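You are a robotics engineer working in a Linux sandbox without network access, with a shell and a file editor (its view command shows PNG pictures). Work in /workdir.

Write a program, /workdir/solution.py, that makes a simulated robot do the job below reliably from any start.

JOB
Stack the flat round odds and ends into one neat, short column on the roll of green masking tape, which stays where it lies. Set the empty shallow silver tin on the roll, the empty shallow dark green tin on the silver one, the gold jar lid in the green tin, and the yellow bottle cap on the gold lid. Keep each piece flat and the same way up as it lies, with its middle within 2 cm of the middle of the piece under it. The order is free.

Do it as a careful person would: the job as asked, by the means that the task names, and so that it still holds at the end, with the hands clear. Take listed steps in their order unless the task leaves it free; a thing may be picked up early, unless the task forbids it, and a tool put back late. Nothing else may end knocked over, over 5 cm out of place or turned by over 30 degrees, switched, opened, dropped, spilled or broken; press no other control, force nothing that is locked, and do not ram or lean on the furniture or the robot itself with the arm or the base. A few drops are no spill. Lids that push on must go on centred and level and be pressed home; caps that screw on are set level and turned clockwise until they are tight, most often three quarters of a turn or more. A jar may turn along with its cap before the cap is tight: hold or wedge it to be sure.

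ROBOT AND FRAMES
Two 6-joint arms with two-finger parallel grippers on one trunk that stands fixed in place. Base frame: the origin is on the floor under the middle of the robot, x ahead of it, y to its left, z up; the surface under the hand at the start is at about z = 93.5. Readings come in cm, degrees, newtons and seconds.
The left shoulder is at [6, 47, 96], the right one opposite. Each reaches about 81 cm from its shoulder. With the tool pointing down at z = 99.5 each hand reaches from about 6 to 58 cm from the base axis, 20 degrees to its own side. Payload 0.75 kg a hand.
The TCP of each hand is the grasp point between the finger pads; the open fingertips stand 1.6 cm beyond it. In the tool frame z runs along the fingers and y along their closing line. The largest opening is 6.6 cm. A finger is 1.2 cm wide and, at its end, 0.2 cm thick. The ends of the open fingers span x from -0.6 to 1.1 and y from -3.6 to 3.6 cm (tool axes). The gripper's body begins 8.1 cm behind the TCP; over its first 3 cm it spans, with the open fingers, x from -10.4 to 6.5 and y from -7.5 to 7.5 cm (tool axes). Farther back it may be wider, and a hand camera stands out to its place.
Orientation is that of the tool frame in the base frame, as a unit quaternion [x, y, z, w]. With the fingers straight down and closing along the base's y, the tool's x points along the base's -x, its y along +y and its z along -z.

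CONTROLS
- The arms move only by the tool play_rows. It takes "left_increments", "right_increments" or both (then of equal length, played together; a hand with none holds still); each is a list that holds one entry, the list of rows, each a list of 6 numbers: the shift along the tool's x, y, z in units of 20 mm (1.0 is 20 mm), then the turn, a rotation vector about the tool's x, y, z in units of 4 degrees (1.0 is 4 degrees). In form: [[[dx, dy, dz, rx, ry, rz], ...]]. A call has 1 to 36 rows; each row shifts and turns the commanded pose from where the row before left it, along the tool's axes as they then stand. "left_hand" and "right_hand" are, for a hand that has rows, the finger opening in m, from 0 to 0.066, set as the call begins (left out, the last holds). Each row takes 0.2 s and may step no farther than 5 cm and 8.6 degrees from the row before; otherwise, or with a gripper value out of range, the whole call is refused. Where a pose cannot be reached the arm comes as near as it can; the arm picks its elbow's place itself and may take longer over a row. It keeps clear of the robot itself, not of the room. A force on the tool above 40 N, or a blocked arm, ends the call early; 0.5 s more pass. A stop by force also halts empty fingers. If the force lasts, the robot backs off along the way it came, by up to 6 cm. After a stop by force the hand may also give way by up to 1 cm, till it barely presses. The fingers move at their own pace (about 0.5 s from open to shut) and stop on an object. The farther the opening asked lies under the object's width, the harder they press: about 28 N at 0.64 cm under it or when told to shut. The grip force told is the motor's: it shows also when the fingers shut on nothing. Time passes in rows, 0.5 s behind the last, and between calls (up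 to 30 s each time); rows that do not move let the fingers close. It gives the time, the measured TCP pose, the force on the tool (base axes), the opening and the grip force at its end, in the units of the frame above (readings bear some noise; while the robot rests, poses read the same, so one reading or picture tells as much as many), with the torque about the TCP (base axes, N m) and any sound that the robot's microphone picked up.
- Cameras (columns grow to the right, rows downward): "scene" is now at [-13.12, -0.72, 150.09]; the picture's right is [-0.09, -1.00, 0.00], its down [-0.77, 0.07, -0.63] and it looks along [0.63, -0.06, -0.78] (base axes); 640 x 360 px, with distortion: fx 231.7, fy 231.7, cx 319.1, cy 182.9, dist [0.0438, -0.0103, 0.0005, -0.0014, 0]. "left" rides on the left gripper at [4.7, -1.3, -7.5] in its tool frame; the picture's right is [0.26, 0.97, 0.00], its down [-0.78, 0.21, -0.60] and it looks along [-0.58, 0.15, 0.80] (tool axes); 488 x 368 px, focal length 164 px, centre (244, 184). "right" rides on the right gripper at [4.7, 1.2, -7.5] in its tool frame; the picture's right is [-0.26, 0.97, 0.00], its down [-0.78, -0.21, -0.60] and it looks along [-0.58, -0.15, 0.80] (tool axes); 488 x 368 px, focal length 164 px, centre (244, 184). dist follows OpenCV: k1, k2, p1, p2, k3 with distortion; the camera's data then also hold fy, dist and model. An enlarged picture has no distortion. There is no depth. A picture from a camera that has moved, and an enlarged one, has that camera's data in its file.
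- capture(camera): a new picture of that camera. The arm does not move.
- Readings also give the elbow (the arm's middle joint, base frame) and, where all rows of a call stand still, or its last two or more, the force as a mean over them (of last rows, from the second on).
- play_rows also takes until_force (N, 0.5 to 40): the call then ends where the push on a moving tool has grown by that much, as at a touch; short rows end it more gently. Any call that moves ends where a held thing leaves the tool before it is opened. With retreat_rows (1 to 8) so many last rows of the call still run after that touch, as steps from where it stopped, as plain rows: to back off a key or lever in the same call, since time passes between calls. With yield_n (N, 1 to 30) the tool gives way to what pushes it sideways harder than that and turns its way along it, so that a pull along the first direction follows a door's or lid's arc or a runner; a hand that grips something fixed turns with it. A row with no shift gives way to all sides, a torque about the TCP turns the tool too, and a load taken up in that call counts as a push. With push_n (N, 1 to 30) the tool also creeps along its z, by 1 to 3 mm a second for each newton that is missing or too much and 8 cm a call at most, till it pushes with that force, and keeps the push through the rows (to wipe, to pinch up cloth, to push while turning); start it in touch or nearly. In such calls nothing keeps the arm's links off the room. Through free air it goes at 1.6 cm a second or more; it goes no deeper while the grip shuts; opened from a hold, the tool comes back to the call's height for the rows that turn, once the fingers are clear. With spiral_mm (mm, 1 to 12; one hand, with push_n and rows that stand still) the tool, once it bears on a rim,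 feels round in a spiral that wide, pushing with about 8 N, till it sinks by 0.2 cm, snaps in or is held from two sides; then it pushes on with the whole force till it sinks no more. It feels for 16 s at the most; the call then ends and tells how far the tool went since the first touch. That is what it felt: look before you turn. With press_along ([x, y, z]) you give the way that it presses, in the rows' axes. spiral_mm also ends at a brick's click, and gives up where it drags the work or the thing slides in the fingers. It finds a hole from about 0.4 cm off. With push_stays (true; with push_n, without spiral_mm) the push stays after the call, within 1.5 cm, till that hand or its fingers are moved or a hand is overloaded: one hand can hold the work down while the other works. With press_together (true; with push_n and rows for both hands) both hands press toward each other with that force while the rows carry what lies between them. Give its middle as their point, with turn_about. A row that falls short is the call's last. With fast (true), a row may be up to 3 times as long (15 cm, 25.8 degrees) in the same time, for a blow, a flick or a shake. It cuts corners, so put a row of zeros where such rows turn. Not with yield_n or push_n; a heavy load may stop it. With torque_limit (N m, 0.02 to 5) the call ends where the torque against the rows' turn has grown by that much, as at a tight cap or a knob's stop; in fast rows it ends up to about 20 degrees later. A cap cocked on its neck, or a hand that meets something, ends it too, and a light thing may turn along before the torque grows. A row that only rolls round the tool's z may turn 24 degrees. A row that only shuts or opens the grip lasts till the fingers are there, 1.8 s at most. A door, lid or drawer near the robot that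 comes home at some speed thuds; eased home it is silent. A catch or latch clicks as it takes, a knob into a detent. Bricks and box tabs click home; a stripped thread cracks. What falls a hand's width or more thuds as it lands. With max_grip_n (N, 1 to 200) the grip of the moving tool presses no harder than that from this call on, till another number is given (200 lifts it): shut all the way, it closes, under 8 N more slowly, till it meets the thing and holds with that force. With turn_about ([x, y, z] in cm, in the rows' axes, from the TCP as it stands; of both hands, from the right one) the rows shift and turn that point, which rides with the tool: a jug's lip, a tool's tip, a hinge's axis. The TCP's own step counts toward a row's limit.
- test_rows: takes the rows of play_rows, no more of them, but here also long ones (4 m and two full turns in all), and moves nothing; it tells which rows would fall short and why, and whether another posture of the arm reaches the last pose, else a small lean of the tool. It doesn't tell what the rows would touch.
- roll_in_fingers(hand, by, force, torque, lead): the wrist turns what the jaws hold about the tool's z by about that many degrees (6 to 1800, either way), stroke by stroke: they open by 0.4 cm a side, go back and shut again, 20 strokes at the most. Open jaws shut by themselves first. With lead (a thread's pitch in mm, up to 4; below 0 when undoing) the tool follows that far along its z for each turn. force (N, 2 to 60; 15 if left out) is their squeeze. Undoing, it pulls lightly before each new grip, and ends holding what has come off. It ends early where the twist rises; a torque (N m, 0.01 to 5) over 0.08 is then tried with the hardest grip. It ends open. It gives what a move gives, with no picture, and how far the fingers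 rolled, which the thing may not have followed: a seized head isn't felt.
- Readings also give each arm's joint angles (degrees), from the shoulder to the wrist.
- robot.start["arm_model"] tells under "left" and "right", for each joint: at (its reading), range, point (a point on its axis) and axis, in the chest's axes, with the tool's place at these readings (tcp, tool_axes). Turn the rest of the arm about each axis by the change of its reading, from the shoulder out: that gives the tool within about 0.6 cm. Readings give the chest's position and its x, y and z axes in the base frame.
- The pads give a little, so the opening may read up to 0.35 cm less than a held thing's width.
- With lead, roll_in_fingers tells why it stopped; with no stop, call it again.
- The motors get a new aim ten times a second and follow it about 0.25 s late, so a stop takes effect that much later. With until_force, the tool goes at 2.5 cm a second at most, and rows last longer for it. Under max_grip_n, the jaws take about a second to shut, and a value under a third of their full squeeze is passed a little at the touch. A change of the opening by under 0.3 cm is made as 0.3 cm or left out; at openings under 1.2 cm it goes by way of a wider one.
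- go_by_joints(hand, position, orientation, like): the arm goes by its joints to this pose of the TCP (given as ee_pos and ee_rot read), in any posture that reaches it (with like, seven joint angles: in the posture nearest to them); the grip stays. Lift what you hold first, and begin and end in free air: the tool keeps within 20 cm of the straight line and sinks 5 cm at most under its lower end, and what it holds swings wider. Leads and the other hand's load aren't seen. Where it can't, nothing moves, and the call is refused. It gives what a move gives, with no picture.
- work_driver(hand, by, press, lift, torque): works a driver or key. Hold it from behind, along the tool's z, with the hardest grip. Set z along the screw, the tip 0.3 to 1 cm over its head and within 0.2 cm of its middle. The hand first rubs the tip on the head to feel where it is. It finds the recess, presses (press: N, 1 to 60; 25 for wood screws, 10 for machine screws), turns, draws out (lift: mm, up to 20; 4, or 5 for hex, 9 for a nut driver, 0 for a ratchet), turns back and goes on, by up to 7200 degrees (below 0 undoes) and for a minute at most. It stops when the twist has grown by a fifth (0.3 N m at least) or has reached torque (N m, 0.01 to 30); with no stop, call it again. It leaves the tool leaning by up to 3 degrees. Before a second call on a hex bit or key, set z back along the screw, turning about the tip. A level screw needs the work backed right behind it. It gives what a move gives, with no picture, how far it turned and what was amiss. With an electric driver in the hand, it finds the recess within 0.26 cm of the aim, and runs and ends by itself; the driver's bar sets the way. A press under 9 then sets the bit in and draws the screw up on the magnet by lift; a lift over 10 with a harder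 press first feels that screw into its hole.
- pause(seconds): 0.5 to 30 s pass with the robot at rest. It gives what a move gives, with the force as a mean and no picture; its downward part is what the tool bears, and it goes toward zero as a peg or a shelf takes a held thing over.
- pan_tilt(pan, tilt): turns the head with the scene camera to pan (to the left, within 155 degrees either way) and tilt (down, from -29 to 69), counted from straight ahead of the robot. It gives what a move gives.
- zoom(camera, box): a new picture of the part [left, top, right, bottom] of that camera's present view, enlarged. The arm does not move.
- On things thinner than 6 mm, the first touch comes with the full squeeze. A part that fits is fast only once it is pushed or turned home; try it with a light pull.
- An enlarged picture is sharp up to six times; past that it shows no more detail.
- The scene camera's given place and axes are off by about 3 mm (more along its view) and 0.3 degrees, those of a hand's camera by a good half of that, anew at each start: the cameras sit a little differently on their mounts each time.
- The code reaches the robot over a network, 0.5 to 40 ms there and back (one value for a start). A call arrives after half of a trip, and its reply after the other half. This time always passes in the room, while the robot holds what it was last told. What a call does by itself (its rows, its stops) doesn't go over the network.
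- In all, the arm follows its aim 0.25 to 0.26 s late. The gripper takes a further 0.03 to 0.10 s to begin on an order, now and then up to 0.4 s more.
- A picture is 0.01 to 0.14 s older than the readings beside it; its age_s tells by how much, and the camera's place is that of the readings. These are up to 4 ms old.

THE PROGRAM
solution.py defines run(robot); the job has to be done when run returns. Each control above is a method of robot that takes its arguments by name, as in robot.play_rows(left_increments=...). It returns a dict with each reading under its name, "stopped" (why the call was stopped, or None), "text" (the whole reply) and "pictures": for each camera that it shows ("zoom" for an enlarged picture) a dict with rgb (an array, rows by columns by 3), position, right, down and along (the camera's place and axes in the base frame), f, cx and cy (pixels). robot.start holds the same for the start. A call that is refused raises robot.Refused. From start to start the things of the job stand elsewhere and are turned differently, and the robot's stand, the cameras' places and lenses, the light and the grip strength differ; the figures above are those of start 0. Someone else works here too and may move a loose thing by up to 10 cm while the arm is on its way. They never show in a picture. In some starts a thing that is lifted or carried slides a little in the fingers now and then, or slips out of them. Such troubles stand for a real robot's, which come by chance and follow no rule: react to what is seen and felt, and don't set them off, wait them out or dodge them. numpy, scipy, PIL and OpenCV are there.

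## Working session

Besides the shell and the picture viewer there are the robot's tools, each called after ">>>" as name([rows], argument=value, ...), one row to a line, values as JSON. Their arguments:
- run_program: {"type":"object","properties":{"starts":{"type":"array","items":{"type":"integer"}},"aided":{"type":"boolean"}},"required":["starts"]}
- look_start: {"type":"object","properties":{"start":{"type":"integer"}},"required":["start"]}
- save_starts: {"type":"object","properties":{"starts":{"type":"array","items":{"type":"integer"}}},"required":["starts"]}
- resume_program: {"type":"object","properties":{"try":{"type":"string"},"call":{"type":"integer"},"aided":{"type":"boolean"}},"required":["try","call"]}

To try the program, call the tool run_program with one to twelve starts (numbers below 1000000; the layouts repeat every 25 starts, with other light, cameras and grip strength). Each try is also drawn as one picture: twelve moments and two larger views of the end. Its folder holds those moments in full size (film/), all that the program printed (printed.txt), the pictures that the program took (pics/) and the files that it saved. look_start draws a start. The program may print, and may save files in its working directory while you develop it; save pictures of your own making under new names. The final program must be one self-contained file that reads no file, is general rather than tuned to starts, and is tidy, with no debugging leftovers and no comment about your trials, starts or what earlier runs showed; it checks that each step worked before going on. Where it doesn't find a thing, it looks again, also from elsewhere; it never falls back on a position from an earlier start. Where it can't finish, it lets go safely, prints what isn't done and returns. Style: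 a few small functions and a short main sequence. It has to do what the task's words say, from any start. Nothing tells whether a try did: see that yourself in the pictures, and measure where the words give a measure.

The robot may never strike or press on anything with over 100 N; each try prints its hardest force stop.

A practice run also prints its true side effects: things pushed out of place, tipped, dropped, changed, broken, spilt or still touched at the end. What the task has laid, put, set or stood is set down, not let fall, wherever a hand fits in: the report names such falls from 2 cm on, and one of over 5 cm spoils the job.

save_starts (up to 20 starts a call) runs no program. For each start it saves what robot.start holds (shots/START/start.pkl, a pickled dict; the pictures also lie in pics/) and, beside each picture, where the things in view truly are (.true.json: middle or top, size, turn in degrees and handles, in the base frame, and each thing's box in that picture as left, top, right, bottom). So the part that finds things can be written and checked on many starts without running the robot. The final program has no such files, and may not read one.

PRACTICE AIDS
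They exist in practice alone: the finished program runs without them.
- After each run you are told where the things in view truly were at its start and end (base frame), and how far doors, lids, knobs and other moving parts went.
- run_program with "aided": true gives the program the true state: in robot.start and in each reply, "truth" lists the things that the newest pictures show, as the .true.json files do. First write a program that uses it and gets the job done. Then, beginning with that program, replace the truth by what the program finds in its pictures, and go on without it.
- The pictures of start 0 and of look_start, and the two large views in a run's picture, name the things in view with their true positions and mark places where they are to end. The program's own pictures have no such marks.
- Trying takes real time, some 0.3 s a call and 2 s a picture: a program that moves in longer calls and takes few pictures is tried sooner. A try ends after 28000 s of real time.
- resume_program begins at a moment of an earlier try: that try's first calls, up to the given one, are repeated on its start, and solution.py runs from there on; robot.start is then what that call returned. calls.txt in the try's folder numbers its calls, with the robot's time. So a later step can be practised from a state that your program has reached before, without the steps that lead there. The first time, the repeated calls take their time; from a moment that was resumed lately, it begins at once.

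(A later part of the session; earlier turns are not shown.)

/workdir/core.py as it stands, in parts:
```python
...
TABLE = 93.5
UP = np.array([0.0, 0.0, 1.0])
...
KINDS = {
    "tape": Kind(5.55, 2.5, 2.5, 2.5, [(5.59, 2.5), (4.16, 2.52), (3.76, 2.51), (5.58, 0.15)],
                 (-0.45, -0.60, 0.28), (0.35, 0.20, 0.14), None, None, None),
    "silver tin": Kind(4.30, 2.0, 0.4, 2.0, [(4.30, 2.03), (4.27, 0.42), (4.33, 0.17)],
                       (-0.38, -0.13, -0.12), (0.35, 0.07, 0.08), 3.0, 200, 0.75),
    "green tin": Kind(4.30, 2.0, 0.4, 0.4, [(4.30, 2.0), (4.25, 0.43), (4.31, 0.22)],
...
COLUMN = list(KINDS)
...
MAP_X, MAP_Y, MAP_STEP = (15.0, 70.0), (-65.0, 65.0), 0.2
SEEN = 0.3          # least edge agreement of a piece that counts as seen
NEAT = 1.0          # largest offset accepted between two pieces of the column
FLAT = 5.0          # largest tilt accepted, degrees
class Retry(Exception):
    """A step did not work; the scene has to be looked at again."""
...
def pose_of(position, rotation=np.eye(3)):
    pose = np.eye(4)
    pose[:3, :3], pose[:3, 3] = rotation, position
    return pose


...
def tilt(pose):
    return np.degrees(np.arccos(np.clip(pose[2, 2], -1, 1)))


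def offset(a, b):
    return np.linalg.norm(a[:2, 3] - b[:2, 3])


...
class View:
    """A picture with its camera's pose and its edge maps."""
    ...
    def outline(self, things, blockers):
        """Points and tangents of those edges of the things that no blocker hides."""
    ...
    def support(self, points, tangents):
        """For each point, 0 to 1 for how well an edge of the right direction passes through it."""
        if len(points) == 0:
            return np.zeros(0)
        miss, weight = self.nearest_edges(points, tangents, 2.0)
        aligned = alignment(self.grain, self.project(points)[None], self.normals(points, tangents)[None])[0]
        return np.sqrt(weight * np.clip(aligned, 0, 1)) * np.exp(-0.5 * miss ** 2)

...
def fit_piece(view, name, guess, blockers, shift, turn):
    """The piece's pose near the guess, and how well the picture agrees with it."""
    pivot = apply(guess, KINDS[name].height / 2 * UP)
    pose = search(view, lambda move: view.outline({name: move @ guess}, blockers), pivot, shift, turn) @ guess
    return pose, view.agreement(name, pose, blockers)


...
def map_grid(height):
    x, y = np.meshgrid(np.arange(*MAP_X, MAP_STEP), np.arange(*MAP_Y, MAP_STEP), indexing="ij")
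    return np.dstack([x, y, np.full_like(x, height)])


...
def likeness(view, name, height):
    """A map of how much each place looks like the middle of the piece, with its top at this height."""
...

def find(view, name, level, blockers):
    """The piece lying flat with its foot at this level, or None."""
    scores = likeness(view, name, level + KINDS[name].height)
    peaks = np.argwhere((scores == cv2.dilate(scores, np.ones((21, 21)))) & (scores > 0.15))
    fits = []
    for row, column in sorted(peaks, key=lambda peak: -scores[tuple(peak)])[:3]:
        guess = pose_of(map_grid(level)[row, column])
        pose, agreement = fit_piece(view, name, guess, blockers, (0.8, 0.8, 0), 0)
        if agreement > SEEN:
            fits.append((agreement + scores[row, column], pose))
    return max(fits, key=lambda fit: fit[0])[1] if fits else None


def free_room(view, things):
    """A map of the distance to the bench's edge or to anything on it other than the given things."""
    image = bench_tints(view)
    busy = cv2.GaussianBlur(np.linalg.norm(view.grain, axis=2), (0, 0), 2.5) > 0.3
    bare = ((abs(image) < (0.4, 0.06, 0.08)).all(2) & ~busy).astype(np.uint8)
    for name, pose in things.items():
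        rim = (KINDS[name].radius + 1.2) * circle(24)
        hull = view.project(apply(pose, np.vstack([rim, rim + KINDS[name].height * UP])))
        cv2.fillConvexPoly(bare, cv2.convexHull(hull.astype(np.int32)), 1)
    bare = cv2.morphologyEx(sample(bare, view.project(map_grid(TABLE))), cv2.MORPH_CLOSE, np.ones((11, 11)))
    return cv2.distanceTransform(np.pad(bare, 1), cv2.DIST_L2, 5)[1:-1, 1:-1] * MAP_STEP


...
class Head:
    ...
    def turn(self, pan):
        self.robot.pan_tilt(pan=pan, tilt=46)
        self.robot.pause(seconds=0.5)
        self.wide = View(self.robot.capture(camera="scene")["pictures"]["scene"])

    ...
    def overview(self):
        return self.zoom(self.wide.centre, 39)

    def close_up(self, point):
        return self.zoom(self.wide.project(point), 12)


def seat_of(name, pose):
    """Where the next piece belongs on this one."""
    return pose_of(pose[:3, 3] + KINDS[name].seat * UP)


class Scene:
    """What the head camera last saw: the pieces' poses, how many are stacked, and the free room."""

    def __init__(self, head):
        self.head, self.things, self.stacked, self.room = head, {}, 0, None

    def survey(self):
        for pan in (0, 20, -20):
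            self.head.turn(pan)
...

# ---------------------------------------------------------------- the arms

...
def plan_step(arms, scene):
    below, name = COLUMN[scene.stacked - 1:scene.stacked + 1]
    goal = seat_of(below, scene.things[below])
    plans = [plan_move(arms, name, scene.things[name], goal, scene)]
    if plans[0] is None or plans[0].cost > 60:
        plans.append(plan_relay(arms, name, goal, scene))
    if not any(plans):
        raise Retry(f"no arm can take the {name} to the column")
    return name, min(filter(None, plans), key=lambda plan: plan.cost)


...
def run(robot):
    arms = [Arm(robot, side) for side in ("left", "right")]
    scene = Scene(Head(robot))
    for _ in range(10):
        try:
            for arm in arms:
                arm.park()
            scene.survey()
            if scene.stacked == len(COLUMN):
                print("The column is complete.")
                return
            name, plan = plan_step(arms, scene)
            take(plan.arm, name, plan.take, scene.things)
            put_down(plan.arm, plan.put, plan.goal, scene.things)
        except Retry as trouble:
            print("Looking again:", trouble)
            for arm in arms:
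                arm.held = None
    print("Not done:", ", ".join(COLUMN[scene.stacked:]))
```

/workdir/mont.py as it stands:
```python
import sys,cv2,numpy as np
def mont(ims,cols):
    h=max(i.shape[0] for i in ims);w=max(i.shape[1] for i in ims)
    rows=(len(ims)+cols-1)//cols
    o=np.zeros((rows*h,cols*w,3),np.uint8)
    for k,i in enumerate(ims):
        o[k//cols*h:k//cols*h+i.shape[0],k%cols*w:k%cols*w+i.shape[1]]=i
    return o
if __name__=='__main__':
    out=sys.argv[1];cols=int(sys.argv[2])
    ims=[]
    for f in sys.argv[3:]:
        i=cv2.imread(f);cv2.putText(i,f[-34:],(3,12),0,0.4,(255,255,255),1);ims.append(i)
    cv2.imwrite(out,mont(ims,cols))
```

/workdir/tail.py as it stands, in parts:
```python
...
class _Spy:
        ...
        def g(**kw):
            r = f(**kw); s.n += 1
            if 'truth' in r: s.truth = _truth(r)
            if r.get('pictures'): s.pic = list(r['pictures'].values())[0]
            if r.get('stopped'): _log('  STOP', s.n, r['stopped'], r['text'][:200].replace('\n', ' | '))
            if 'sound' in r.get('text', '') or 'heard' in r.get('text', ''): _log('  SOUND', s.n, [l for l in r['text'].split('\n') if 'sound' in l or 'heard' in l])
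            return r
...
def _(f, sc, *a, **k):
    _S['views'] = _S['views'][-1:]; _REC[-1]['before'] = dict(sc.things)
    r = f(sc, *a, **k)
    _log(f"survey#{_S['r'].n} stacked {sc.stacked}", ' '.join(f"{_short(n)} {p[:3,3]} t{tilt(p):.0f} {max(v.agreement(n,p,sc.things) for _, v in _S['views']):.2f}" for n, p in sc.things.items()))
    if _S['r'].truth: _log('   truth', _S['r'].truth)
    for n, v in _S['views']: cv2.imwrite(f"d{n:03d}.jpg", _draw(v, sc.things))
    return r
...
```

```bash
cd /workdir && cut -c1-330 runs/006_start4/dev.txt | head -75; ls runs/006_start4 | tr '\n' ' '
```

```text
survey#7 stacked 1 tape [42.21 -0.24 93.5 ] t0 0.78 silver [44.67 18.6  93.5 ] t0 0.67 green [ 27.16 -18.67  93.5 ] t0 0.75 lid [33.14  7.82 93.5 ] t0 0.77 cap [33.16 -8.19 93.5 ] t0 0.79
   truth {'silver': ([44.5, 18.9, 94.5], 0), 'tape': ([42.0, 0.0, 94.7], 0), 'green': ([27.1, -18.5, 94.5], 0), 'lid': ([33.0, 8.0, 94.2], 0), 'cap': ([33.0, -8.0, 94.1], 0)}
PLAN silver tin left cost 5 take [41.94 15.31 96.04] [-36.29  25.  ] put [38.66 -2.64 98.54] [-52.53  25.  ] goal [42.21 -0.24 96.  ]
  fingers#8 [3.] -> 3.0 0.0 moved [-0.13  0.05 -0.06]
  look#10 E [-0.47 -0.66  0.21] [-2.9  -1.91  5.39] m [ 4.72 -1.2  -7.77] 0.83 {'tape': 0.75, 'silver': 0.61, 'lid': 0.61} 
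    nudge#11 [-0.01  0.78 -1.13] -> err [ 0.02 -0.05  0.05] [ 0.6  -0.45 -0.42] lag [-0.05  0.01 -0.15] F [0.7, -1.2, 6.6]
  look#12 E [-0.4  -0.63  0.29] [-2.83 -1.7   5.39] m [ 4.72 -1.2  -7.77] 0.83 {'tape': 0.74, 'silver': 0.6, 'lid': 0.62} 
    nudge#13 [-0.    0.01 -1.34] -> err [-0.08  0.04  0.04] [-0.14  0.27  0.06] lag [-0.14  0.05 -0.13] F [-0.3, -0.2, 6.2]
  look#14 E [-0.38 -0.67  0.3 ] [-2.69 -1.84  5.54] m [ 4.72 -1.2  -7.77] 0.83 {'tape': 0.71, 'silver': 0.57, 'lid': 0.61} 
    nudge#15 [ 0.12 -0.   -1.67] -> err [-0.04 -0.09  0.01] [-0.61  0.08  0.21] lag [-0.19 -0.04 -0.13] F [1.1, -1.2, 6.9]
  look#16 E [-0.39 -0.67  0.35] [-2.61 -1.86  5.57] m [ 4.74 -1.2  -7.84] 0.83 {'tape': 0.63, 'silver': 0.55, 'lid': 0.58} 
    nudge#17 [ 0.01  0.11 -0.37] -> err [0.04 0.14 0.07] [ 0.11 -0.12  0.18] lag [-0.15  0.1  -0.05] F [2.1, 0.0, 5.4]
    nudge#18 [-0.04 -0.14 -0.07] -> err [ 0.06  0.11 -0.21] [ 0.14 -0.02  0.17] lag [-0.09  0.21 -0.26] F [-0.7, 2.6, 5.0]
    nudge#19 [-0.06 -0.11  0.  ] -> err [-0.05 -0.05 -0.05] [ 0.24  0.06 -0.16] lag [-0.14  0.15 -0.31] F [-2.6, 3.1, 3.9]
  fingers#20 [  0 200] -> 0.33 32.9 moved [ 0.02 -0.01 -0.01]
  look#22 E [-0.46 -0.66  0.39] [-2.77 -1.63  5.37] m [ 4.74 -1.2  -7.84] 0.83 {'tape': 0.76, 'lid': 0.61, 'silver': 0.61} HELD [44.31 18.71 95.13] tilt 1.8 inhand [0.95 4.16 2.14] [-0.41  0.02 -0.91] w 0.33 true ([44.2, 19.0, 96.2], 2)
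  look#24 E [-0.48 -0.56  0.47] [-3.12 -1.49  4.83] m [ 4.74 -1.2  -7.84] 0.83 {'tape': 0.76, 'green': 0.75, 'cap': 0.67, 'silver': 0.65} HELD [42.33  0.14 98.08] tilt 1.4 inhand [0.98 4.13 2.11] [-0.41  0.02 -0.91] w 0.3 true ([42.2, 0.3, 99.0], 2)
    nudge#25 [-0.22 -0.28 -0.61] -> err [-0.02 -0.17 -0.53] [0.36 0.41 0.11] lag [ 0.14  0.07 -1.38] F [6.1, -10.7, 5.4]
    nudge#26 [0.02 0.17 0.  ] -> err [-0.05 -0.09 -0.73] [ 0.65  0.4  -0.07] lag [ 0.09 -0.02 -2.11] F [10.5, -15.8, 5.7]
  look#27 E [-0.5  -0.56  0.47] [-2.9  -1.5   5.17] m [ 4.74 -1.2  -7.84] 0.83 {'tape': 0.77, 'green': 0.75, 'cap': 0.62, 'silver': 0.62} HELD [42.17 -0.34 96.2 ] tilt 0.4 inhand [1.01 4.13 2.16] [-0.4   0.02 -0.92] w 0.33 true ([42.0, -0.1, 97.2], 1)
  look#28 E [-0.5  -0.57  0.47] [-2.92 -1.56  5.19] m [ 4.74 -1.2  -7.84] 0.83 {'tape': 0.78, 'green': 0.72, 'cap': 0.63, 'silver': 0.63} HELD [42.13 -0.31 96.26] tilt 0.6 inhand [1.02 4.12 2.08] [-0.4   0.03 -0.92] w 0.33 true ([42.0, -0.1, 97.2], 1)
  look#29 E [-0.5  -0.57  0.47] [-2.9  -1.47  5.17] m [ 4.74 -1.2  -7.84] 0.83 {'tape': 0.78, 'green': 0.72, 'cap': 0.64, 'silver': 0.62} HELD [42.11 -0.31 96.26] tilt 0.6 inhand [1.03 4.12 2.07] [-0.4   0.04 -0.92] w 0.33 true ([42.0, -0.1, 97.2], 1)
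    nudge#30 [ 0.1   0.03 -0.36] -> err [ 0.05 -0.02  0.26] [-0.31 -0.16 -0.62] lag [ 0.15 -0.04 -1.85] F [9.5, -13.1, 5.0]
    nudge#31 [-0.05  0.02 -0.26] -> err [-0.01  0.04  0.18] [ 0.15 -0.34 -0.18] lag [ 0.13  0.   -1.67] F [0.1, 1.9, -2.6]
    nudge#32 [ 0.01 -0.04 -0.18] -> err [-0.02  0.04  0.18] [ 0.04 -0.26 -0.05] lag [ 0.11  0.05 -1.49] F [1.5, -3.1, 0.7]
  fingers#33 [1.93] -> 1.91 0.0 moved [ 0.04  0.01 -0.03]
survey#41 stacked 2 tape [42.21 -0.24 93.5 ] t0 0.80 silver [42.22 -0.22 96.  ] t0 0.56 green [ 27.15 -18.66  93.5 ] t0 0.75 lid [33.15  7.82 93.5 ] t0 0.78 cap [33.17 -8.17 93.5 ] t0 0.80
   truth {'silver': ([42.0, 0.0, 97.0], 0), 'tape': ([42.0, 0.0, 94.7], 0), 'green': ([27.1, -18.5, 94.5], 0), 'lid': ([33.0, 8.0, 94.2], 0), 'cap': ([33.0, -8.0, 94.1], 0)}
PLAN green tin right cost 10 take [ 30.43 -21.42  96.04] [53.26 25.  ] put [ 45.45  -3.03 100.54] [52.25 25.  ] goal [42.22 -0.22 98.  ]
  fingers#42 [3.] -> 3.0 0.0 moved [-0.43 -0.06  0.07]
  look#44 E [-0.21  0.04  0.15] [ 2.57  0.19 -2.23] m [ 4.63  1.25 -7.59] 0.78 {'tape': 0.69, 'silver': 0.54, 'green': 0.77} 
    nudge#45 [-0.08 -0.11 -1.4 ] -> err [-0.12  0.09 -0.15] [ 0.13 -0.09  0.21] lag [-0.16 -0.04 -0.01] F [0.3, 1.8, 7.9]
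    nudge#46 [ 0.12 -0.09  0.  ] -> err [-0.08  0.03 -0.12] [-0.01  0.03 -0.09] lag [-0.24 -0.01 -0.13] F [-4.4, -2.7, 1.4]
  look#47 E [-0.15  0.07  0.14] [ 2.58  0.42 -2.52] m [ 4.63  1.25 -7.59] 0.78 {'tape': 0.73, 'silver': 0.56, 'green': 0.7} 
    nudge#48 [ 0.14  0.   -1.11] -> err [ 0.04 -0.01  0.16] [-0.05  0.14  0.27] lag [-0.19 -0.02  0.03] F [-0.9, 1.9, 6.9]
    nudge#49 [-0.04  0.01 -0.16] -> err [ 0.12 -0.06 -0.11] [0.17 0.03 0.01] lag [-0.08 -0.09 -0.07] F [2.4, 0.7, 7.3]
    nudge#50 [-0.12  0.06  0.  ] -> err [ 0.1  -0.06 -0.04] [ 0.25 -0.02 -0.25] lag [ 0.02 -0.15 -0.11] F [2.7, 0.2, 6.2]
  look#51 E [-0.11  0.11  0.13] [ 2.4   0.4  -2.52] m [ 4.62  1.25 -7.6 ] 0.79 {'tape': 0.75, 'silver': 0.52, 'green': 0.66} 
    nudge#52 [-0.04  0.07 -1.5 ] -> err [-0.08 -0.08  0.23] [-0.14  0.13 -0.28] lag [-0.06 -0.23  0.12] F [0.6, -0.3, 7.9]
    nudge#53 [ 0.08  0.08 -0.23] -> err [-0.06  0.09  0.01] [-0.22 -0.07 -0.07] lag [-0.11 -0.14  0.13] F [0.7, -0.9, 7.0]
  look#54 E [-0.11  0.08  0.13] [ 2.23  0.31 -2.64] m [ 4.62  1.25 -7.59] 0.80 {'tape': 0.7, 'silver': 0.53, 'green': 0.65} 
    nudge#55 [ 0.04 -0.07 -0.42] -> err [0.05 0.09 0.02] [-0.05 -0.21  0.39] lag [-0.06 -0.05  0.15] F [1.0, -0.2, 7.5]
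  fingers#56 [  0 200] -> 0.26 32.5 moved [ 0.    0.08 -0.05]
  look#58 E [-0.11  0.08  0.13] [ 2.23  0.31 -2.64] m [ 4.62  1.25 -7.59] 0.80 {'green': 0.65} HELD [ 26.92 -18.8   95.52] tilt 4.3 inhand [0.72 4.26 2.44] [-0.42 -0.06 -0.9 ] w 0.26 true ([27.0, -18.8, 96.7], 3)
  look#60 E [-0.15  0.   -0.04] [ 2.5  -1.31 -2.74] m [ 4.62  1.25 -7.59] 0.80 {'tape': 0.67, 'silver': 0.68, 'lid': 0.55, 'green': 0.67} HELD [ 42.14  -0.89 100.36] tilt 2.5 inhand [0.82 4.12 2.27] [-0.47 -0.04 -0.88] w 0.26 true ([42.0, -0.4, 101.2], 3)
    nudge#61 [ 0.04  0.55 -0.94] -> err [ 0.12  0.26 -0.22] [-0.2   0.25 -0.19] lag [-0.02 -0.12 -1.14] F [7.9, 8.1, 6.7]
    nudge#62 [-0.12 -0.26  0.  ] -> err [ 0.02  0.16 -0.98] [-0.65  0.68 -0.22] lag [-0.    0.04 -2.12] F [14.7, 16.5, 6.5]
    nudge#63 [-0.02 -0.16  0.  ] -> err [ 0.01  0.09 -0.1 ] [-0.05  0.01  0.21] lag [ 0.01  0.13 -2.22] F [17.0, 19.8, 6.9]
  look#64 E [-0.18  0.11  0.  ] [ 2.72 -1.42 -3.  ] m [ 4.62  1.25 -7.59] 0.80 {'tape': 0.61, 'silver': 0.6, 'lid': 0.48, 'green': 0.7} HELD [42.19 -0.02 98.2 ] tilt 0.7 inhand [0.77 4.12 2.24] [-0.46 -0.05 -0.89] w 0.26 true ([42.0, 0.3, 99.0], 0)
    nudge#65 [ 0.03 -0.19  0.  ] -> err [-0.03  0.06  0.02] [ 0.26 -0.29  0.16] lag [-0.02  0.19 -2.2 ] F [8.6, 9.2, -0.4]
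  look#66 E [-0.18  0.08  0.04] [ 2.58 -1.31 -2.98] m [ 4.62  1.25 -7.59] 0.80 {'tape': 0.64, 'silver': 0.64, 'lid': 0.51, 'green': 0.69} HELD [42.22 -0.15 98.17] tilt 0.6 inhand [0.77 4.13 2.24] [-0.46 -0.06 -0.89] w 0.26 true ([42.0, 0.2, 99.0], 0)
  look#67 E [-0.18  0.07  0.05] [ 2.6  -1.22 -2.99] m [ 4.62  1.25 -7.59] 0.80 {'tape': 0.65, 'silver': 0.62, 'lid': 0.46, 'green': 0.7} HELD [42.22 -0.17 98.16] tilt 0.5 inhand [0.78 4.13 2.25] [-0.46 -0.06 -0.89] w 0.26 true ([42.0, 0.2, 99.0], 0)
    nudge#68 [-0.01 -0.04 -0.18] -> err [-0.06 -0.15  0.22] [ 0.04  0.42 -0.21] lag [-0.07  0.04 -1.98] F [-5.2, -5.9, -6.2]
    nudge#69 [ 0.06  0.15 -0.22] -> err [ 0.14 -0.13  0.22] [ 0.14 -0.31 -0.28] lag [ 0.07 -0.09 -1.76] F [11.8, 11.5, 5.7]
    nudge#70 [-0.14  0.13 -0.22] -> err [ 0.03 -0.08  0.2 ] [-0.13 -0.19  0.03] lag [ 0.1  -0.17 -1.56] F [-3.9, -6.1, -5.6]
  fingers#71 [1.86] -> 1.85 0.1 moved [-0.06  0.06 -0.02]
survey#79 stacked 1 tape [42.22 -0.25 93.5 ] t0 0.53 silver [66.11 12.05 93.5 ] t0 0.34 green [46.45 -0.12 93.5 ] t0 0.16 lid [33.15  7.81 93.5 ] t0 0.78 cap [33.16 -8.17 93.5 ] t0 0.80
   truth {'silver': ([42.1, 0.0, 97.0], 0), 'tape': ([42.0, 0.0, 94.7], 0), 'green': ([42.0, 0.1, 99.0], 0), 'lid': ([33.0, 8.0, 94.2], 0), 'cap': ([33.0, -8.0, 94.1], 0)}
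PLAN silver tin left cost 48 take [62.83  9.23 95.95] [-40.17  45.  ] put [38.41 -2.3  98.45] [-52.53  45.  ] goal [42.22 -0.25 96.  ]
  fingers#80 [3.] -> 3.04 0.0 moved [-0.44  0.1   0.11]
  look#82 E [1.48 0.94 1.43] [-1.96  3.37  1.36] m [ 4.74 -1.2  -7.84] 0.83 {'silver': 0.15} 
RETRY the silver tin is not where it was
survey#89 stacked 1 tape [42.21 -0.25 93.5 ] t0 0.52 silver [65.8  12.12 93.5 ] t0 0.33 green [46.38 -0.1  93.5 ] t0 0.23 lid [33.14  7.82 93.5 ] t0 0.78 cap [33.16 -8.17 93.5 ] t0 0.80
   truth {'silver': ([42.1, 0.0, 97.0], 0), 'tape': ([42.0, 0.0, 94.7], 0), 'green': ([42.0, 0.1, 99.0], 0), 'lid': ([33.0, 8.0, 94.2], 0), 'cap': ([33.0, -8.0, 94.1], 0)}
PLAN silver tin left cost 47 take [63.05  8.77 95.95] [-30.26  45.  ] put [38.4  -2.3  98.45] [-52.53  45.  ] goal [42.21 -0.25 96.  ]
  fingers#90 [3.] -> 3.04 0.1 moved [-0.13  0.03 -0.06]
  look#92 E [ 2.8  -0.08  1.45] [-2.45 -0.23  0.03] m [ 4.74 -1.2  -7.84] 0.83 {'silver': 0.13} 
RETRY the silver tin is not where it was
survey#99 stacked 1 tape [42.22 -0.26 93.5 ] t0 0.50 silver [65.79 12.16 93.5 ] t0 0.33 green [46.48 -0.09 93.5 ] t0 0.20 lid [33.14  7.82 93.5 ] t0 0.78 cap [33.16 -8.17 93.5 ] t0 0.79
   truth {'silver': ([42.1, 0.0, 97.0], 0), 'tape': ([42.0, 0.0, 94.7], 0), 'green': ([42.0, 0.1, 99.0], 0), 'lid': ([33.0, 8.0, 94.2], 0), 'cap': ([33.0, -8.0, 94.1], 0)}
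PLAN silver tin left cost 47 take [63.05  8.81 95.95] [-30.23  45.  ] put [38.41 -2.31 98.45] [-52.53  45.  ] goal [42.22 -0.26 96.  ]
  fingers#100 [3.] -> 3.04 0.1 moved [-0.12  0.02 -0.09]
  look#102 E [3.1  0.43 1.92] [-5.33  1.47  1.92] m [ 4.74 -1.2  -7.84] 0.83 {'silver': 0.19} 
RETRY the silver tin is not where it was
survey#108 stacked 1 tape [42.22 -0.25 93.5 ] t0 0.52 silver [65.85 12.17 93.5 ] t0 0.35 green [46.46 -0.14 93.5 ] t0 0.25 lid [33.14  7.82 93.5 ] t0 0.77 cap [33.17 -8.18 93.5 ] t0 0.78
calls.txt d006.jpg d007.jpg d010.jpg d012.jpg d014.jpg d016.jpg d022.jpg d024.jpg d027.jpg d028.jpg d029.jpg d040.jpg d041.jpg d044.jpg d047.jpg d051.jpg d054.jpg d058.jpg d060.jpg d064.jpg d066.jpg d067.jpg d078.jpg d079.jpg d082.jpg d088.jpg d089.jpg d092.jpg d098.jpg d099.jpg d102.jpg d107.jpg d108.jpg d111.jpg d117.jpg d118.jpg d121.jpg d125.jpg d131.jpg d132.jpg d135.jpg d139.jpg d145.jpg d146.jpg d149.jpg d154.jpg d155.jpg d158.jpg dev.txt film film.png pics printed.txt rec.pkl solution.py 
```

View /workdir/runs/006_start4/film.png

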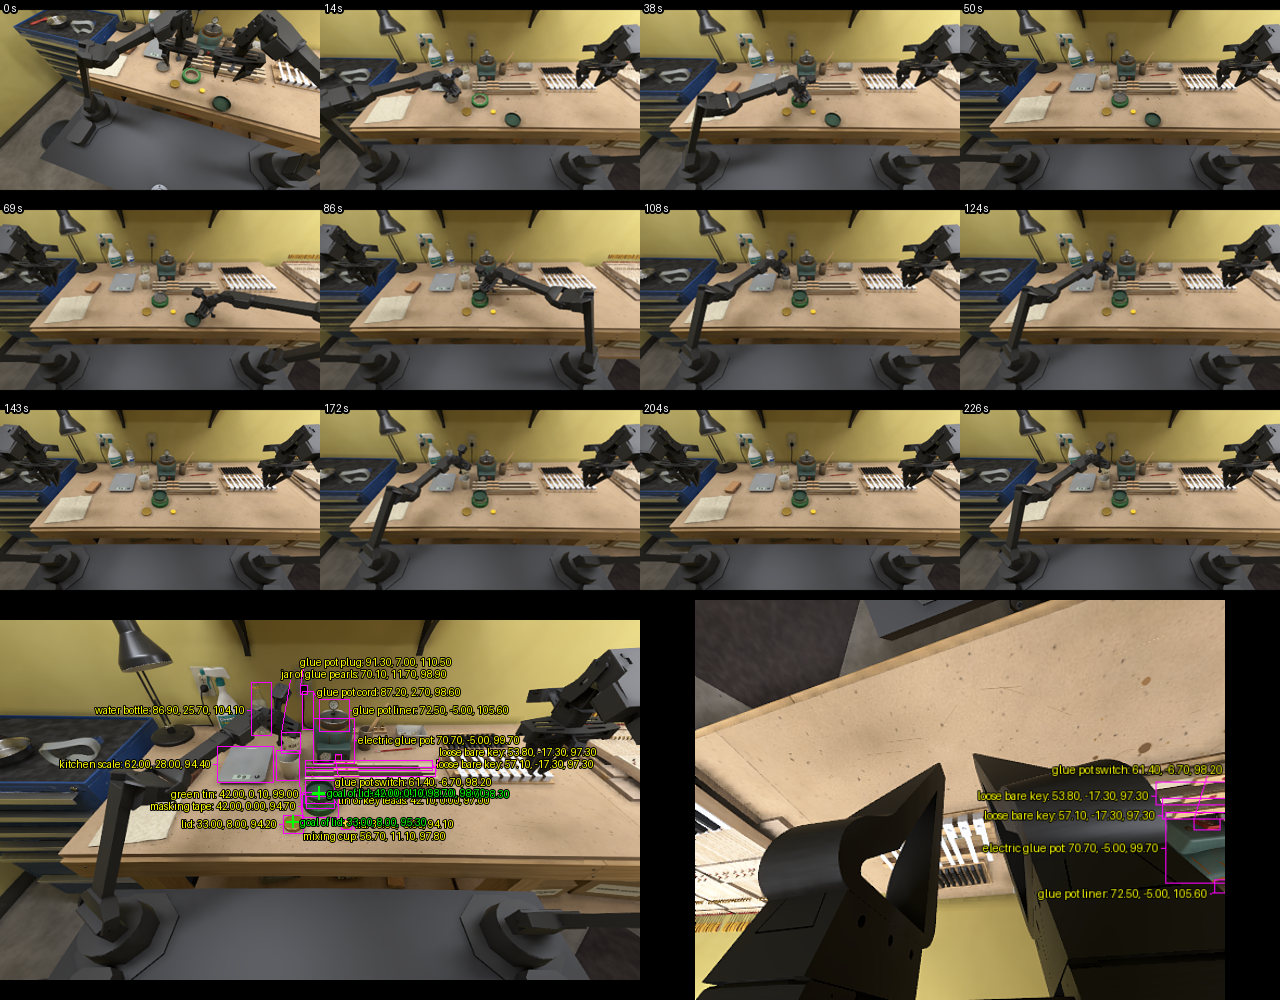

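```bash
cd /workdir && python3 mont.py view/a.png 2 runs/006_start4/d041.jpg runs/006_start4/d079.jpg && python3 -c "
import cv2
a=cv2.imread('view/a.png'); print(a.shape)
a=cv2.imread('runs/006_start4/d041.jpg')[:, 300:980]; b=cv2.imread('runs/006_start4/d079.jpg')[:,300:980]
import numpy as np
cv2.imwrite('view/a.png', np.hstack([a,b]))"; head -30 runs/006_start4/calls.txt | cut -c1-200
```

```text
(716, 2560, 3)
1 1.9 s go_by_joints
2 3.8 s go_by_joints
3 5.0 s pan_tilt
4 6.0 s pause
5 6.0 s capture
6 6.1 s zoom
7 6.7 s zoom
8 8.6 s play_rows
9 14.1 s play_rows
10 14.1 s capture
11 16.1 s play_rows
12 16.1 s capture
13 18.1 s play_rows
14 18.1 s capture
15 20.3 s play_rows
16 20.3 s capture
17 21.9 s play_rows
18 23.2 s play_rows
19 24.5 s play_rows
20 26.2 s play_rows
21 28.3 s play_rows
22 28.3 s capture
23 32.6 s play_rows
24 32.6 s capture
25 34.4 s play_rows
26 35.7 s play_rows
27 35.7 s capture
28 36.0 s capture
29 36.2 s capture
30 37.8 s play_rows
```

View /workdir/view/a.png

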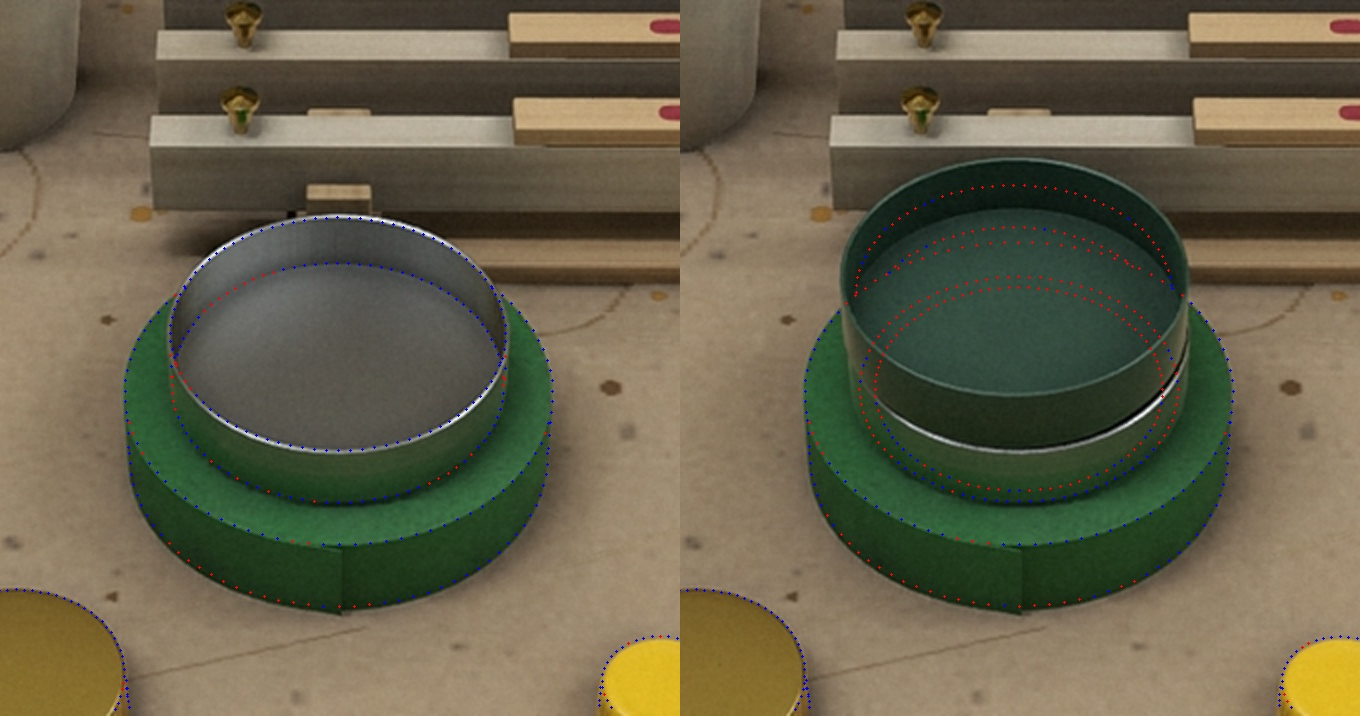

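```bash
cd /workdir && python3 - <<'EOF'
import re
s = open('core.py').read()

a = s.index('def find(view'); b = s.index('def free_room')
s = s[:a] + '''def candidates(view, name, level):
    """Where the piece may lie with its foot at this level, going by its colour; the likeliest first."""
    scores = likeness(view, name, level + KINDS[name].height)
    peaks = np.argwhere((scores == cv2.dilate(scores, np.ones((21, 21)))) & (scores > 0.15))
    return [pose_of(map_grid(level)[tuple(peak)]) for peak in sorted(peaks, key=lambda peak: -scores[tuple(peak)])[:4]]


def find(view, name, guesses, blockers):
    """The best fitting pose of the piece lying flat near one of the guesses, or None."""
    fits = [fit_piece(view, name, guess, blockers, (0.8, 0.8, 0), 0) for guess in guesses]
    pose, agreement = max(fits, key=lambda fit: fit[1], default=(None, 0))
    return pose if agreement > FOUND else None


''' + s[b:]

a = s.index('class Scene:'); b = s.index('# ---------------------------------------------------------------- the arms')
s = s[:a] + '''def fit_column(view, tape, count):
    """The first count pieces fitted as a column on the tape, and the least agreement among them."""
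    column = {"tape": tape}
    for below, name in zip(COLUMN, COLUMN[1:count]):
        column[name] = seat_of(below, column[below])
    least = 1.0
    for name in COLUMN[count - 1::-1]:
        top = name == COLUMN[count - 1]
        blockers = {key: column[key] for key in COLUMN[COLUMN.index(name) + 1:count]}
        loose = top and name != "tape"
        column[name], agreement = fit_piece(view, name, column[name], blockers,
                                            (0.8, 0.8, 0), (3, 3, 0) if loose else 0)
        least = min(least, agreement + (0 if top else 0.1))
        if least < FOUND:
            break
    return column, least


class Scene:
    """What the head camera last saw: the pieces' poses, which of them are stacked, and the free room."""

    def __init__(self, head):
        self.head, self.things, self.stacked, self.room = head, {}, [], None

    def survey(self):
        for pan in (0, 20, -20):
            self.head.turn(pan)
            self.read(self.head.overview())
            if self.done() == len(COLUMN) or COLUMN[self.done()] in self.things:
                return
        raise Retry(f"the {COLUMN[self.done()]} is not to be seen")

    def read(self, view):
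        self.things = self.read_column(view)
        self.stacked = list(self.things)
        for name in COLUMN[max(len(self.stacked), 1):]:
            guesses = [guess for guess in candidates(view, name, TABLE)
                       if all(offset(guess, pose) > KINDS[key].radius for key, pose in self.things.items())]
            pose = find(view, name, guesses, self.things)
            if pose is not None:
                self.things[name] = pose
        self.room = free_room(view, self.things)

    def read_column(self, view):
        earlier = [self.things["tape"]] if "tape" in self.things else []
        tape = find(view, "tape", earlier + candidates(view, "tape", TABLE), {})
        if tape is None:
            return {}
        close = self.head.close_up(tape[:3, 3] + 3.5 * UP)
        for count in range(len(COLUMN), 0, -1):
            column, agreement = fit_column(close, tape, count)
            if agreement > FOUND:
                return column
        return {}

    def done(self):
        """How many pieces, from the tape up, lie flat and centred."""
        for count, (below, name) in enumerate(zip(self.stacked, self.stacked[1:]), 1):
            if offset(self.things[name], self.things[below]) > NEAT or tilt(self.things[name]) > FLAT:
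                return count
        return len(self.stacked)


''' + s[b:]
s = s.replace('''SEEN = 0.3          # least edge agreement of a piece that counts as seen
''', '''SEEN = 0.3          # least edge agreement of a piece where it is expected
FOUND = 0.42        # least edge agreement of a piece that is searched for
''')
s = s.replace('''    below, name = COLUMN[scene.stacked - 1:scene.stacked + 1]
''', '''    below, name = COLUMN[scene.done() - 1:scene.done() + 1]
''')
s = s.replace('if scene.stacked == len(COLUMN):', 'if scene.done() == len(COLUMN):').replace('COLUMN[scene.stacked:]', 'COLUMN[scene.done():]')
s = s.replace('for _ in range(10):\n        try:', 'for _ in range(7):\n        try:')
open('core.py', 'w').write(s)
t = open('tail.py').read()
t = t.replace("stacked {sc.stacked}", "stacked {len(sc.stacked)} done {sc.done()}")
open('tail.py', 'w').write(t)
EOF
cat > t8.py <<'EOF'
import pickle, sys, numpy as np, time
from core import *
np.set_printoptions(precision=2, suppress=True, linewidth=200)
R = [r for r in pickle.load(open(sys.argv[1] + '/rec.pkl', 'rb')) if r['kind'] == 'zoom']
prev = []
for r in R[:int(sys.argv[2]) if len(sys.argv) > 2 else None]:
    v = View(r['pic'])
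    if r['a'][1] > 30:
        t = time.time()
        c = candidates(v, 'tape', TABLE)
        tape = find(v, 'tape', prev + c, {}); prev = [tape] if tape is not None else prev
        print(r['n'], 'tape', None if tape is None else (tape[:3, 3], round(v.agreement('tape', tape, {}), 2)), [g[:2, 3] for g in c], round(time.time() - t, 1))
    elif tape is not None:
        for count in range(5, 0, -1):
            t = time.time()
            col, ag = fit_column(v, tape, count)
            print('  ', count, round(ag, 2), [(p[:2, 3], round(tilt(p), 1), round(v.agreement(n, p, col), 2)) for n, p in col.items()] if ag > .35 else '', round(time.time() - t, 1))
EOF
python3 t8.py runs/006_start4 6 | sed 's/np.float64//g; s/array//g'
```

```text
6 tape (([42.21, -0.24, 93.5 ]), (0.78)) [([42.2, -0.2])] 0.1
   5 0.18  0.1
   4 0.28  0.1
   3 0.4 [(([42.21, -0.24]), (0.0), (0.61)), (([42.21, -0.24]), (0.0), (0.19)), (([39.16, -0.18]), (4.8), (0.4))] 0.1
   2 0.45 [(([42.15, -0.21]), (0.0), (0.76)), (([41.19, -0.2 ]), (7.0), (0.49))] 0.2
   1 0.75 [(([42.19, -0.21]), (0.0), (0.75))] 0.1
40 tape (([42.21, -0.24, 93.5 ]), (0.54)) [([42. , -0.2])] 0.2
   5 0.23  0.1
   4 0.28  0.1
   3 0.34  0.1
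   2 0.62 [(([42.14, -0.21]), (0.0), (0.76)), (([42.13, -0.22]), (0.9), (0.62))] 0.2
   1 0.4 [(([42.16, -0.21]), (0.0), (0.4))] 0.1
78 tape (([42.22, -0.25, 93.5 ]), (0.53)) [([42. , -0.2])] 0.2
   5 0.11  0.1
   4 0.28  0.1
   3 0.68 [(([42.13, -0.21]), (0.0), (0.76)), (([42.05, -0.22]), (0.0), (0.6)), (([42.18, -0.14]), (0.7), (0.68))] 0.2
   2 0.47 [(([42.15, -0.21]), (0.0), (0.53)), (([44.34, -0.04]), (3.0), (0.45))] 0.2
   1 0.37 [(([42.14, -0.21]), (0.0), (0.37))] 0.1
```

```bash
cd /workdir && python3 - <<'EOF'
s = open('core.py').read()
a = s.index('def fit_column'); b = s.index('class Scene:')
s = s[:a] + '''def fit_column(view, tape, count):
    """The first count pieces fitted as a column on the tape, and how much of the picture that explains."""
    column = {"tape": tape}
    for below, name in zip(COLUMN, COLUMN[1:count]):
        column[name] = seat_of(below, column[below])
    for index, name in reversed(list(enumerate(column))):
        above = {key: column[key] for key in COLUMN[index + 1:count]}
        turn = (3, 3, 0) if 0 < index == count - 1 else 0
        column[name], agreement = fit_piece(view, name, column[name], above, (0.8, 0.8, 0), turn)
        if agreement < (SEEN if above else FOUND):
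            return {}, 0.0
    return column, (view.support(*view.outline(column, {})) - FOUND).sum()


''' + s[b:]
s = s.replace('''        for count in range(len(COLUMN), 0, -1):
            column, agreement = fit_column(close, tape, count)
            if agreement > FOUND:
                return column
        return {}
''', '''        fits = [fit_column(close, tape, count + 1) for count in range(len(COLUMN))]
        return max(fits, key=lambda fit: fit[1])[0]
''')
open('core.py', 'w').write(s)
EOF
sed -i 's/if ag > .35 else/if col else/' t8.py; python3 t8.py runs/006_start4 6 | sed 's/np.float64//g; s/array//g'; cat core.py tail.py > solution.py
```

```text
6 tape (([42.21, -0.24, 93.5 ]), (0.78)) [([42.2, -0.2])] 0.1
   5 0.0  0.1
   4 0.0  0.1
   3 0.0  0.1
   2 53.74 [(([42.15, -0.21]), (0.0), (0.76)), (([41.19, -0.2 ]), (7.0), (0.49))] 0.2
   1 105.56 [(([42.19, -0.21]), (0.0), (0.75))] 0.1
40 tape (([42.21, -0.24, 93.5 ]), (0.54)) [([42. , -0.2])] 0.1
   5 0.0  0.1
   4 0.0  0.1
   3 0.0  0.1
   2 76.72 [(([42.14, -0.21]), (0.0), (0.76)), (([42.13, -0.22]), (0.9), (0.62))] 0.2
   1 0.0  0.1
78 tape (([42.22, -0.25, 93.5 ]), (0.53)) [([42. , -0.2])] 0.2
   5 0.0  0.1
   4 0.0  0.1
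   3 103.73 [(([42.13, -0.21]), (0.0), (0.76)), (([42.05, -0.22]), (0.0), (0.6)), (([42.18, -0.14]), (0.7), (0.68))] 0.3
   2 28.84 [(([42.15, -0.21]), (0.0), (0.53)), (([44.34, -0.04]), (3.0), (0.45))] 0.2
   1 0.0  0.1
```

>>> run_program(starts=[4,6], aided=true)

```text
start 4: the program ran to its end; ended at 259 s after 212 calls; force stops 1, the hardest at 42 N; side effects: glue jar/cap is still touched; pin tin was dropped, not set down; picture: runs/007_start4/film.png
truly, at the start (base frame, cm): tin of key leads middle [44.5, 18.9, 94.5], turned 81.0 degrees; masking tape middle [42.0, 0.0, 94.7], turned -90.0 degrees; green tin middle [27.1, -18.5, 94.5], turned 85.0 degrees; lid middle [33.0, 8.0, 94.2], turned -90.0 degrees; lid middle [33.0, -8.0, 94.1], turned -90.0 degrees; loose bare key middle [50.5, -17.3, 97.3], turned -90.0 degrees; loose bare key middle [53.8, -17.3, 97.3], turned -90.0 degrees; mixing cup middle [57.0, 11.0, 97.8], turned -90.0 degrees; kitchen scale tare button middle [53.4, 22.5, 95.4], slid to -0.0 (shut 0.0, open 0.2); key cradle middle [53.8, -18.5, 95.1], turned -90.0 degrees; loose bare key middle [57.1, -17.3, 97.3], turned -90.0 degrees; glue pot switch middle [61.4, -6.7, 98.2], turned to -14.0 degrees (shut -14.0, open 14.0); kitchen scale middle [62.0, 28.0, 94.4], turned -90.0 degrees
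truly, at the end (base frame, cm): tin of key leads middle [42.1, 0.2, 97.0], turned 62.0 degrees; masking tape middle [41.9, 0.1, 94.7], turned -90.0 degrees; green tin middle [27.7, 47.7, 94.8], turned 143.0 degrees; lid middle [28.1, 47.0, 94.9], turned -21.0 degrees; lid middle [33.0, -8.0, 94.1], turned -90.0 degrees; polishing rag middle [36.2, 54.5, 93.8], its own corners [[25.1, 63.2, 93.8], [27.8, 43.4, 93.7], [47.3, 46.1, 93.9], [44.9, 65.4, 93.8]], 100% lying open; sanding block middle [55.0, 48.0, 95.0], turned -10.0 degrees; white keytop middle [60.0, -50.0, 95.6], turned -90.0 degrees; white keytop middle [60.0, -53.5, 95.6], turned -90.0 degrees; white keytop middle [60.0, -57.0, 95.6], turned -90.0 degrees; kitchen scale middle [62.0, 28.0, 94.4], turned -90.0 degrees; white keytop middle [60.0, -60.5, 95.6], turned -90.0 degrees; white keytop middle [60.0, -64.0, 95.6], turned -90.0 degrees; white keytop middle [60.0, -67.5, 95.6], turned -90.0 degrees; loose bare key middle [50.5, -17.3, 97.3], turned -90.0 degrees; keytop rack middle [59.7, -64.0, 95.0], turned -90.0 degrees
truly, parts that move: kitchen scale tare button slides from 0 (shut) to 2 (open) mm: -0 at the start, -0 to -0 on the way, -0 at the end; glue pot switch turns from -14 (shut) to 14 (open) degrees: -14 at the start, -14 to -14 on the way, -14 at the end
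Looking again: the green tin is not to be seen
Looking again: the green tin is not to be seen
Looking again: the left arm stopped: stopped in row 2 (left hand): the force on the tool passed its limit at 42 N (the readings are from after the stop); the commanded pose is now the measured one
Not done: green tin, jar lid, bottle cap

start 6: the program ran to its end; ended at 279 s after 220 calls; force stops 0; side effects: none; picture: runs/007_start6/film.png
truly, at the start (base frame, cm): tin of key leads middle [47.8, 21.6, 94.5], turned -49.0 degrees; masking tape middle [52.0, 0.0, 94.7], turned -90.0 degrees; green tin middle [48.1, -26.5, 94.5], turned -47.0 degrees; lid middle [43.0, 8.0, 94.2], turned -90.0 degrees; lid middle [43.0, -8.0, 94.1], turned -90.0 degrees; polishing rag middle [46.2, 54.5, 93.8], its own corners [[35.1, 63.2, 93.8], [37.8, 43.5, 94.1], [57.3, 46.1, 93.9], [55.0, 65.4, 93.8]], 100% lying open; loose bare key middle [60.5, -17.3, 97.3], turned -90.0 degrees; loose bare key middle [63.8, -17.3, 97.3], turned -90.0 degrees; key cradle middle [63.8, -18.5, 95.1], turned -90.0 degrees; sanding block middle [65.0, 48.0, 95.0], turned -10.0 degrees; loose bare key middle [67.1, -17.3, 97.3], turned -90.0 degrees; safety goggles middle [75.6, 91.0, 99.7], turned -70.0 degrees
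truly, at the end (base frame, cm): tin of key leads middle [52.5, 0.3, 97.0], turned -72.0 degrees; masking tape middle [52.0, 0.0, 94.7], turned -90.0 degrees; green tin middle [56.7, 8.3, 95.7], turned -24.0 degrees; lid middle [57.0, 9.5, 95.5], turned -76.0 degrees; lid middle [53.0, 0.3, 97.0], turned -91.0 degrees; loose bare key middle [60.8, -17.3, 97.3], turned -91.0 degrees; loose bare key middle [63.8, -17.3, 97.3], turned -90.0 degrees; key cradle middle [63.8, -18.5, 95.1], turned -90.0 degrees; mixing cup middle [67.0, 11.0, 97.8], turned -90.0 degrees; glue pot switch middle [71.4, -6.7, 98.2], turned to -14.0 degrees (shut -14.0, open 14.0); loose bare key middle [67.1, -17.3, 97.3], turned -90.0 degrees; electric glue pot middle [80.7, -5.0, 99.7], turned -90.0 degrees; jar of glue pearls middle [78.5, 11.6, 98.9], turned 25.0 degrees; glue pot liner middle [82.5, -5.0, 105.6], turned -90.0 degrees; kitchen scale middle [72.0, 28.0, 94.4], turned -90.0 degrees; brush jar middle [85.0, -18.5, 97.7], turned -90.0 degrees
truly, parts that move: glue pot switch turns from -14 (shut) to 14 (open) degrees: -14 at the start, -14 to -14 on the way, -14 at the end; kitchen scale tare button slides from 0 (shut) to 2 (open) mm: -0 at the start, -0 to -0 on the way, -0 at the end
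Looking again: the green tin is not to be seen
Looking again: the green tin is not where it was
Looking again: the green tin is not where it was
Not done: green tin, jar lid, bottle cap
```

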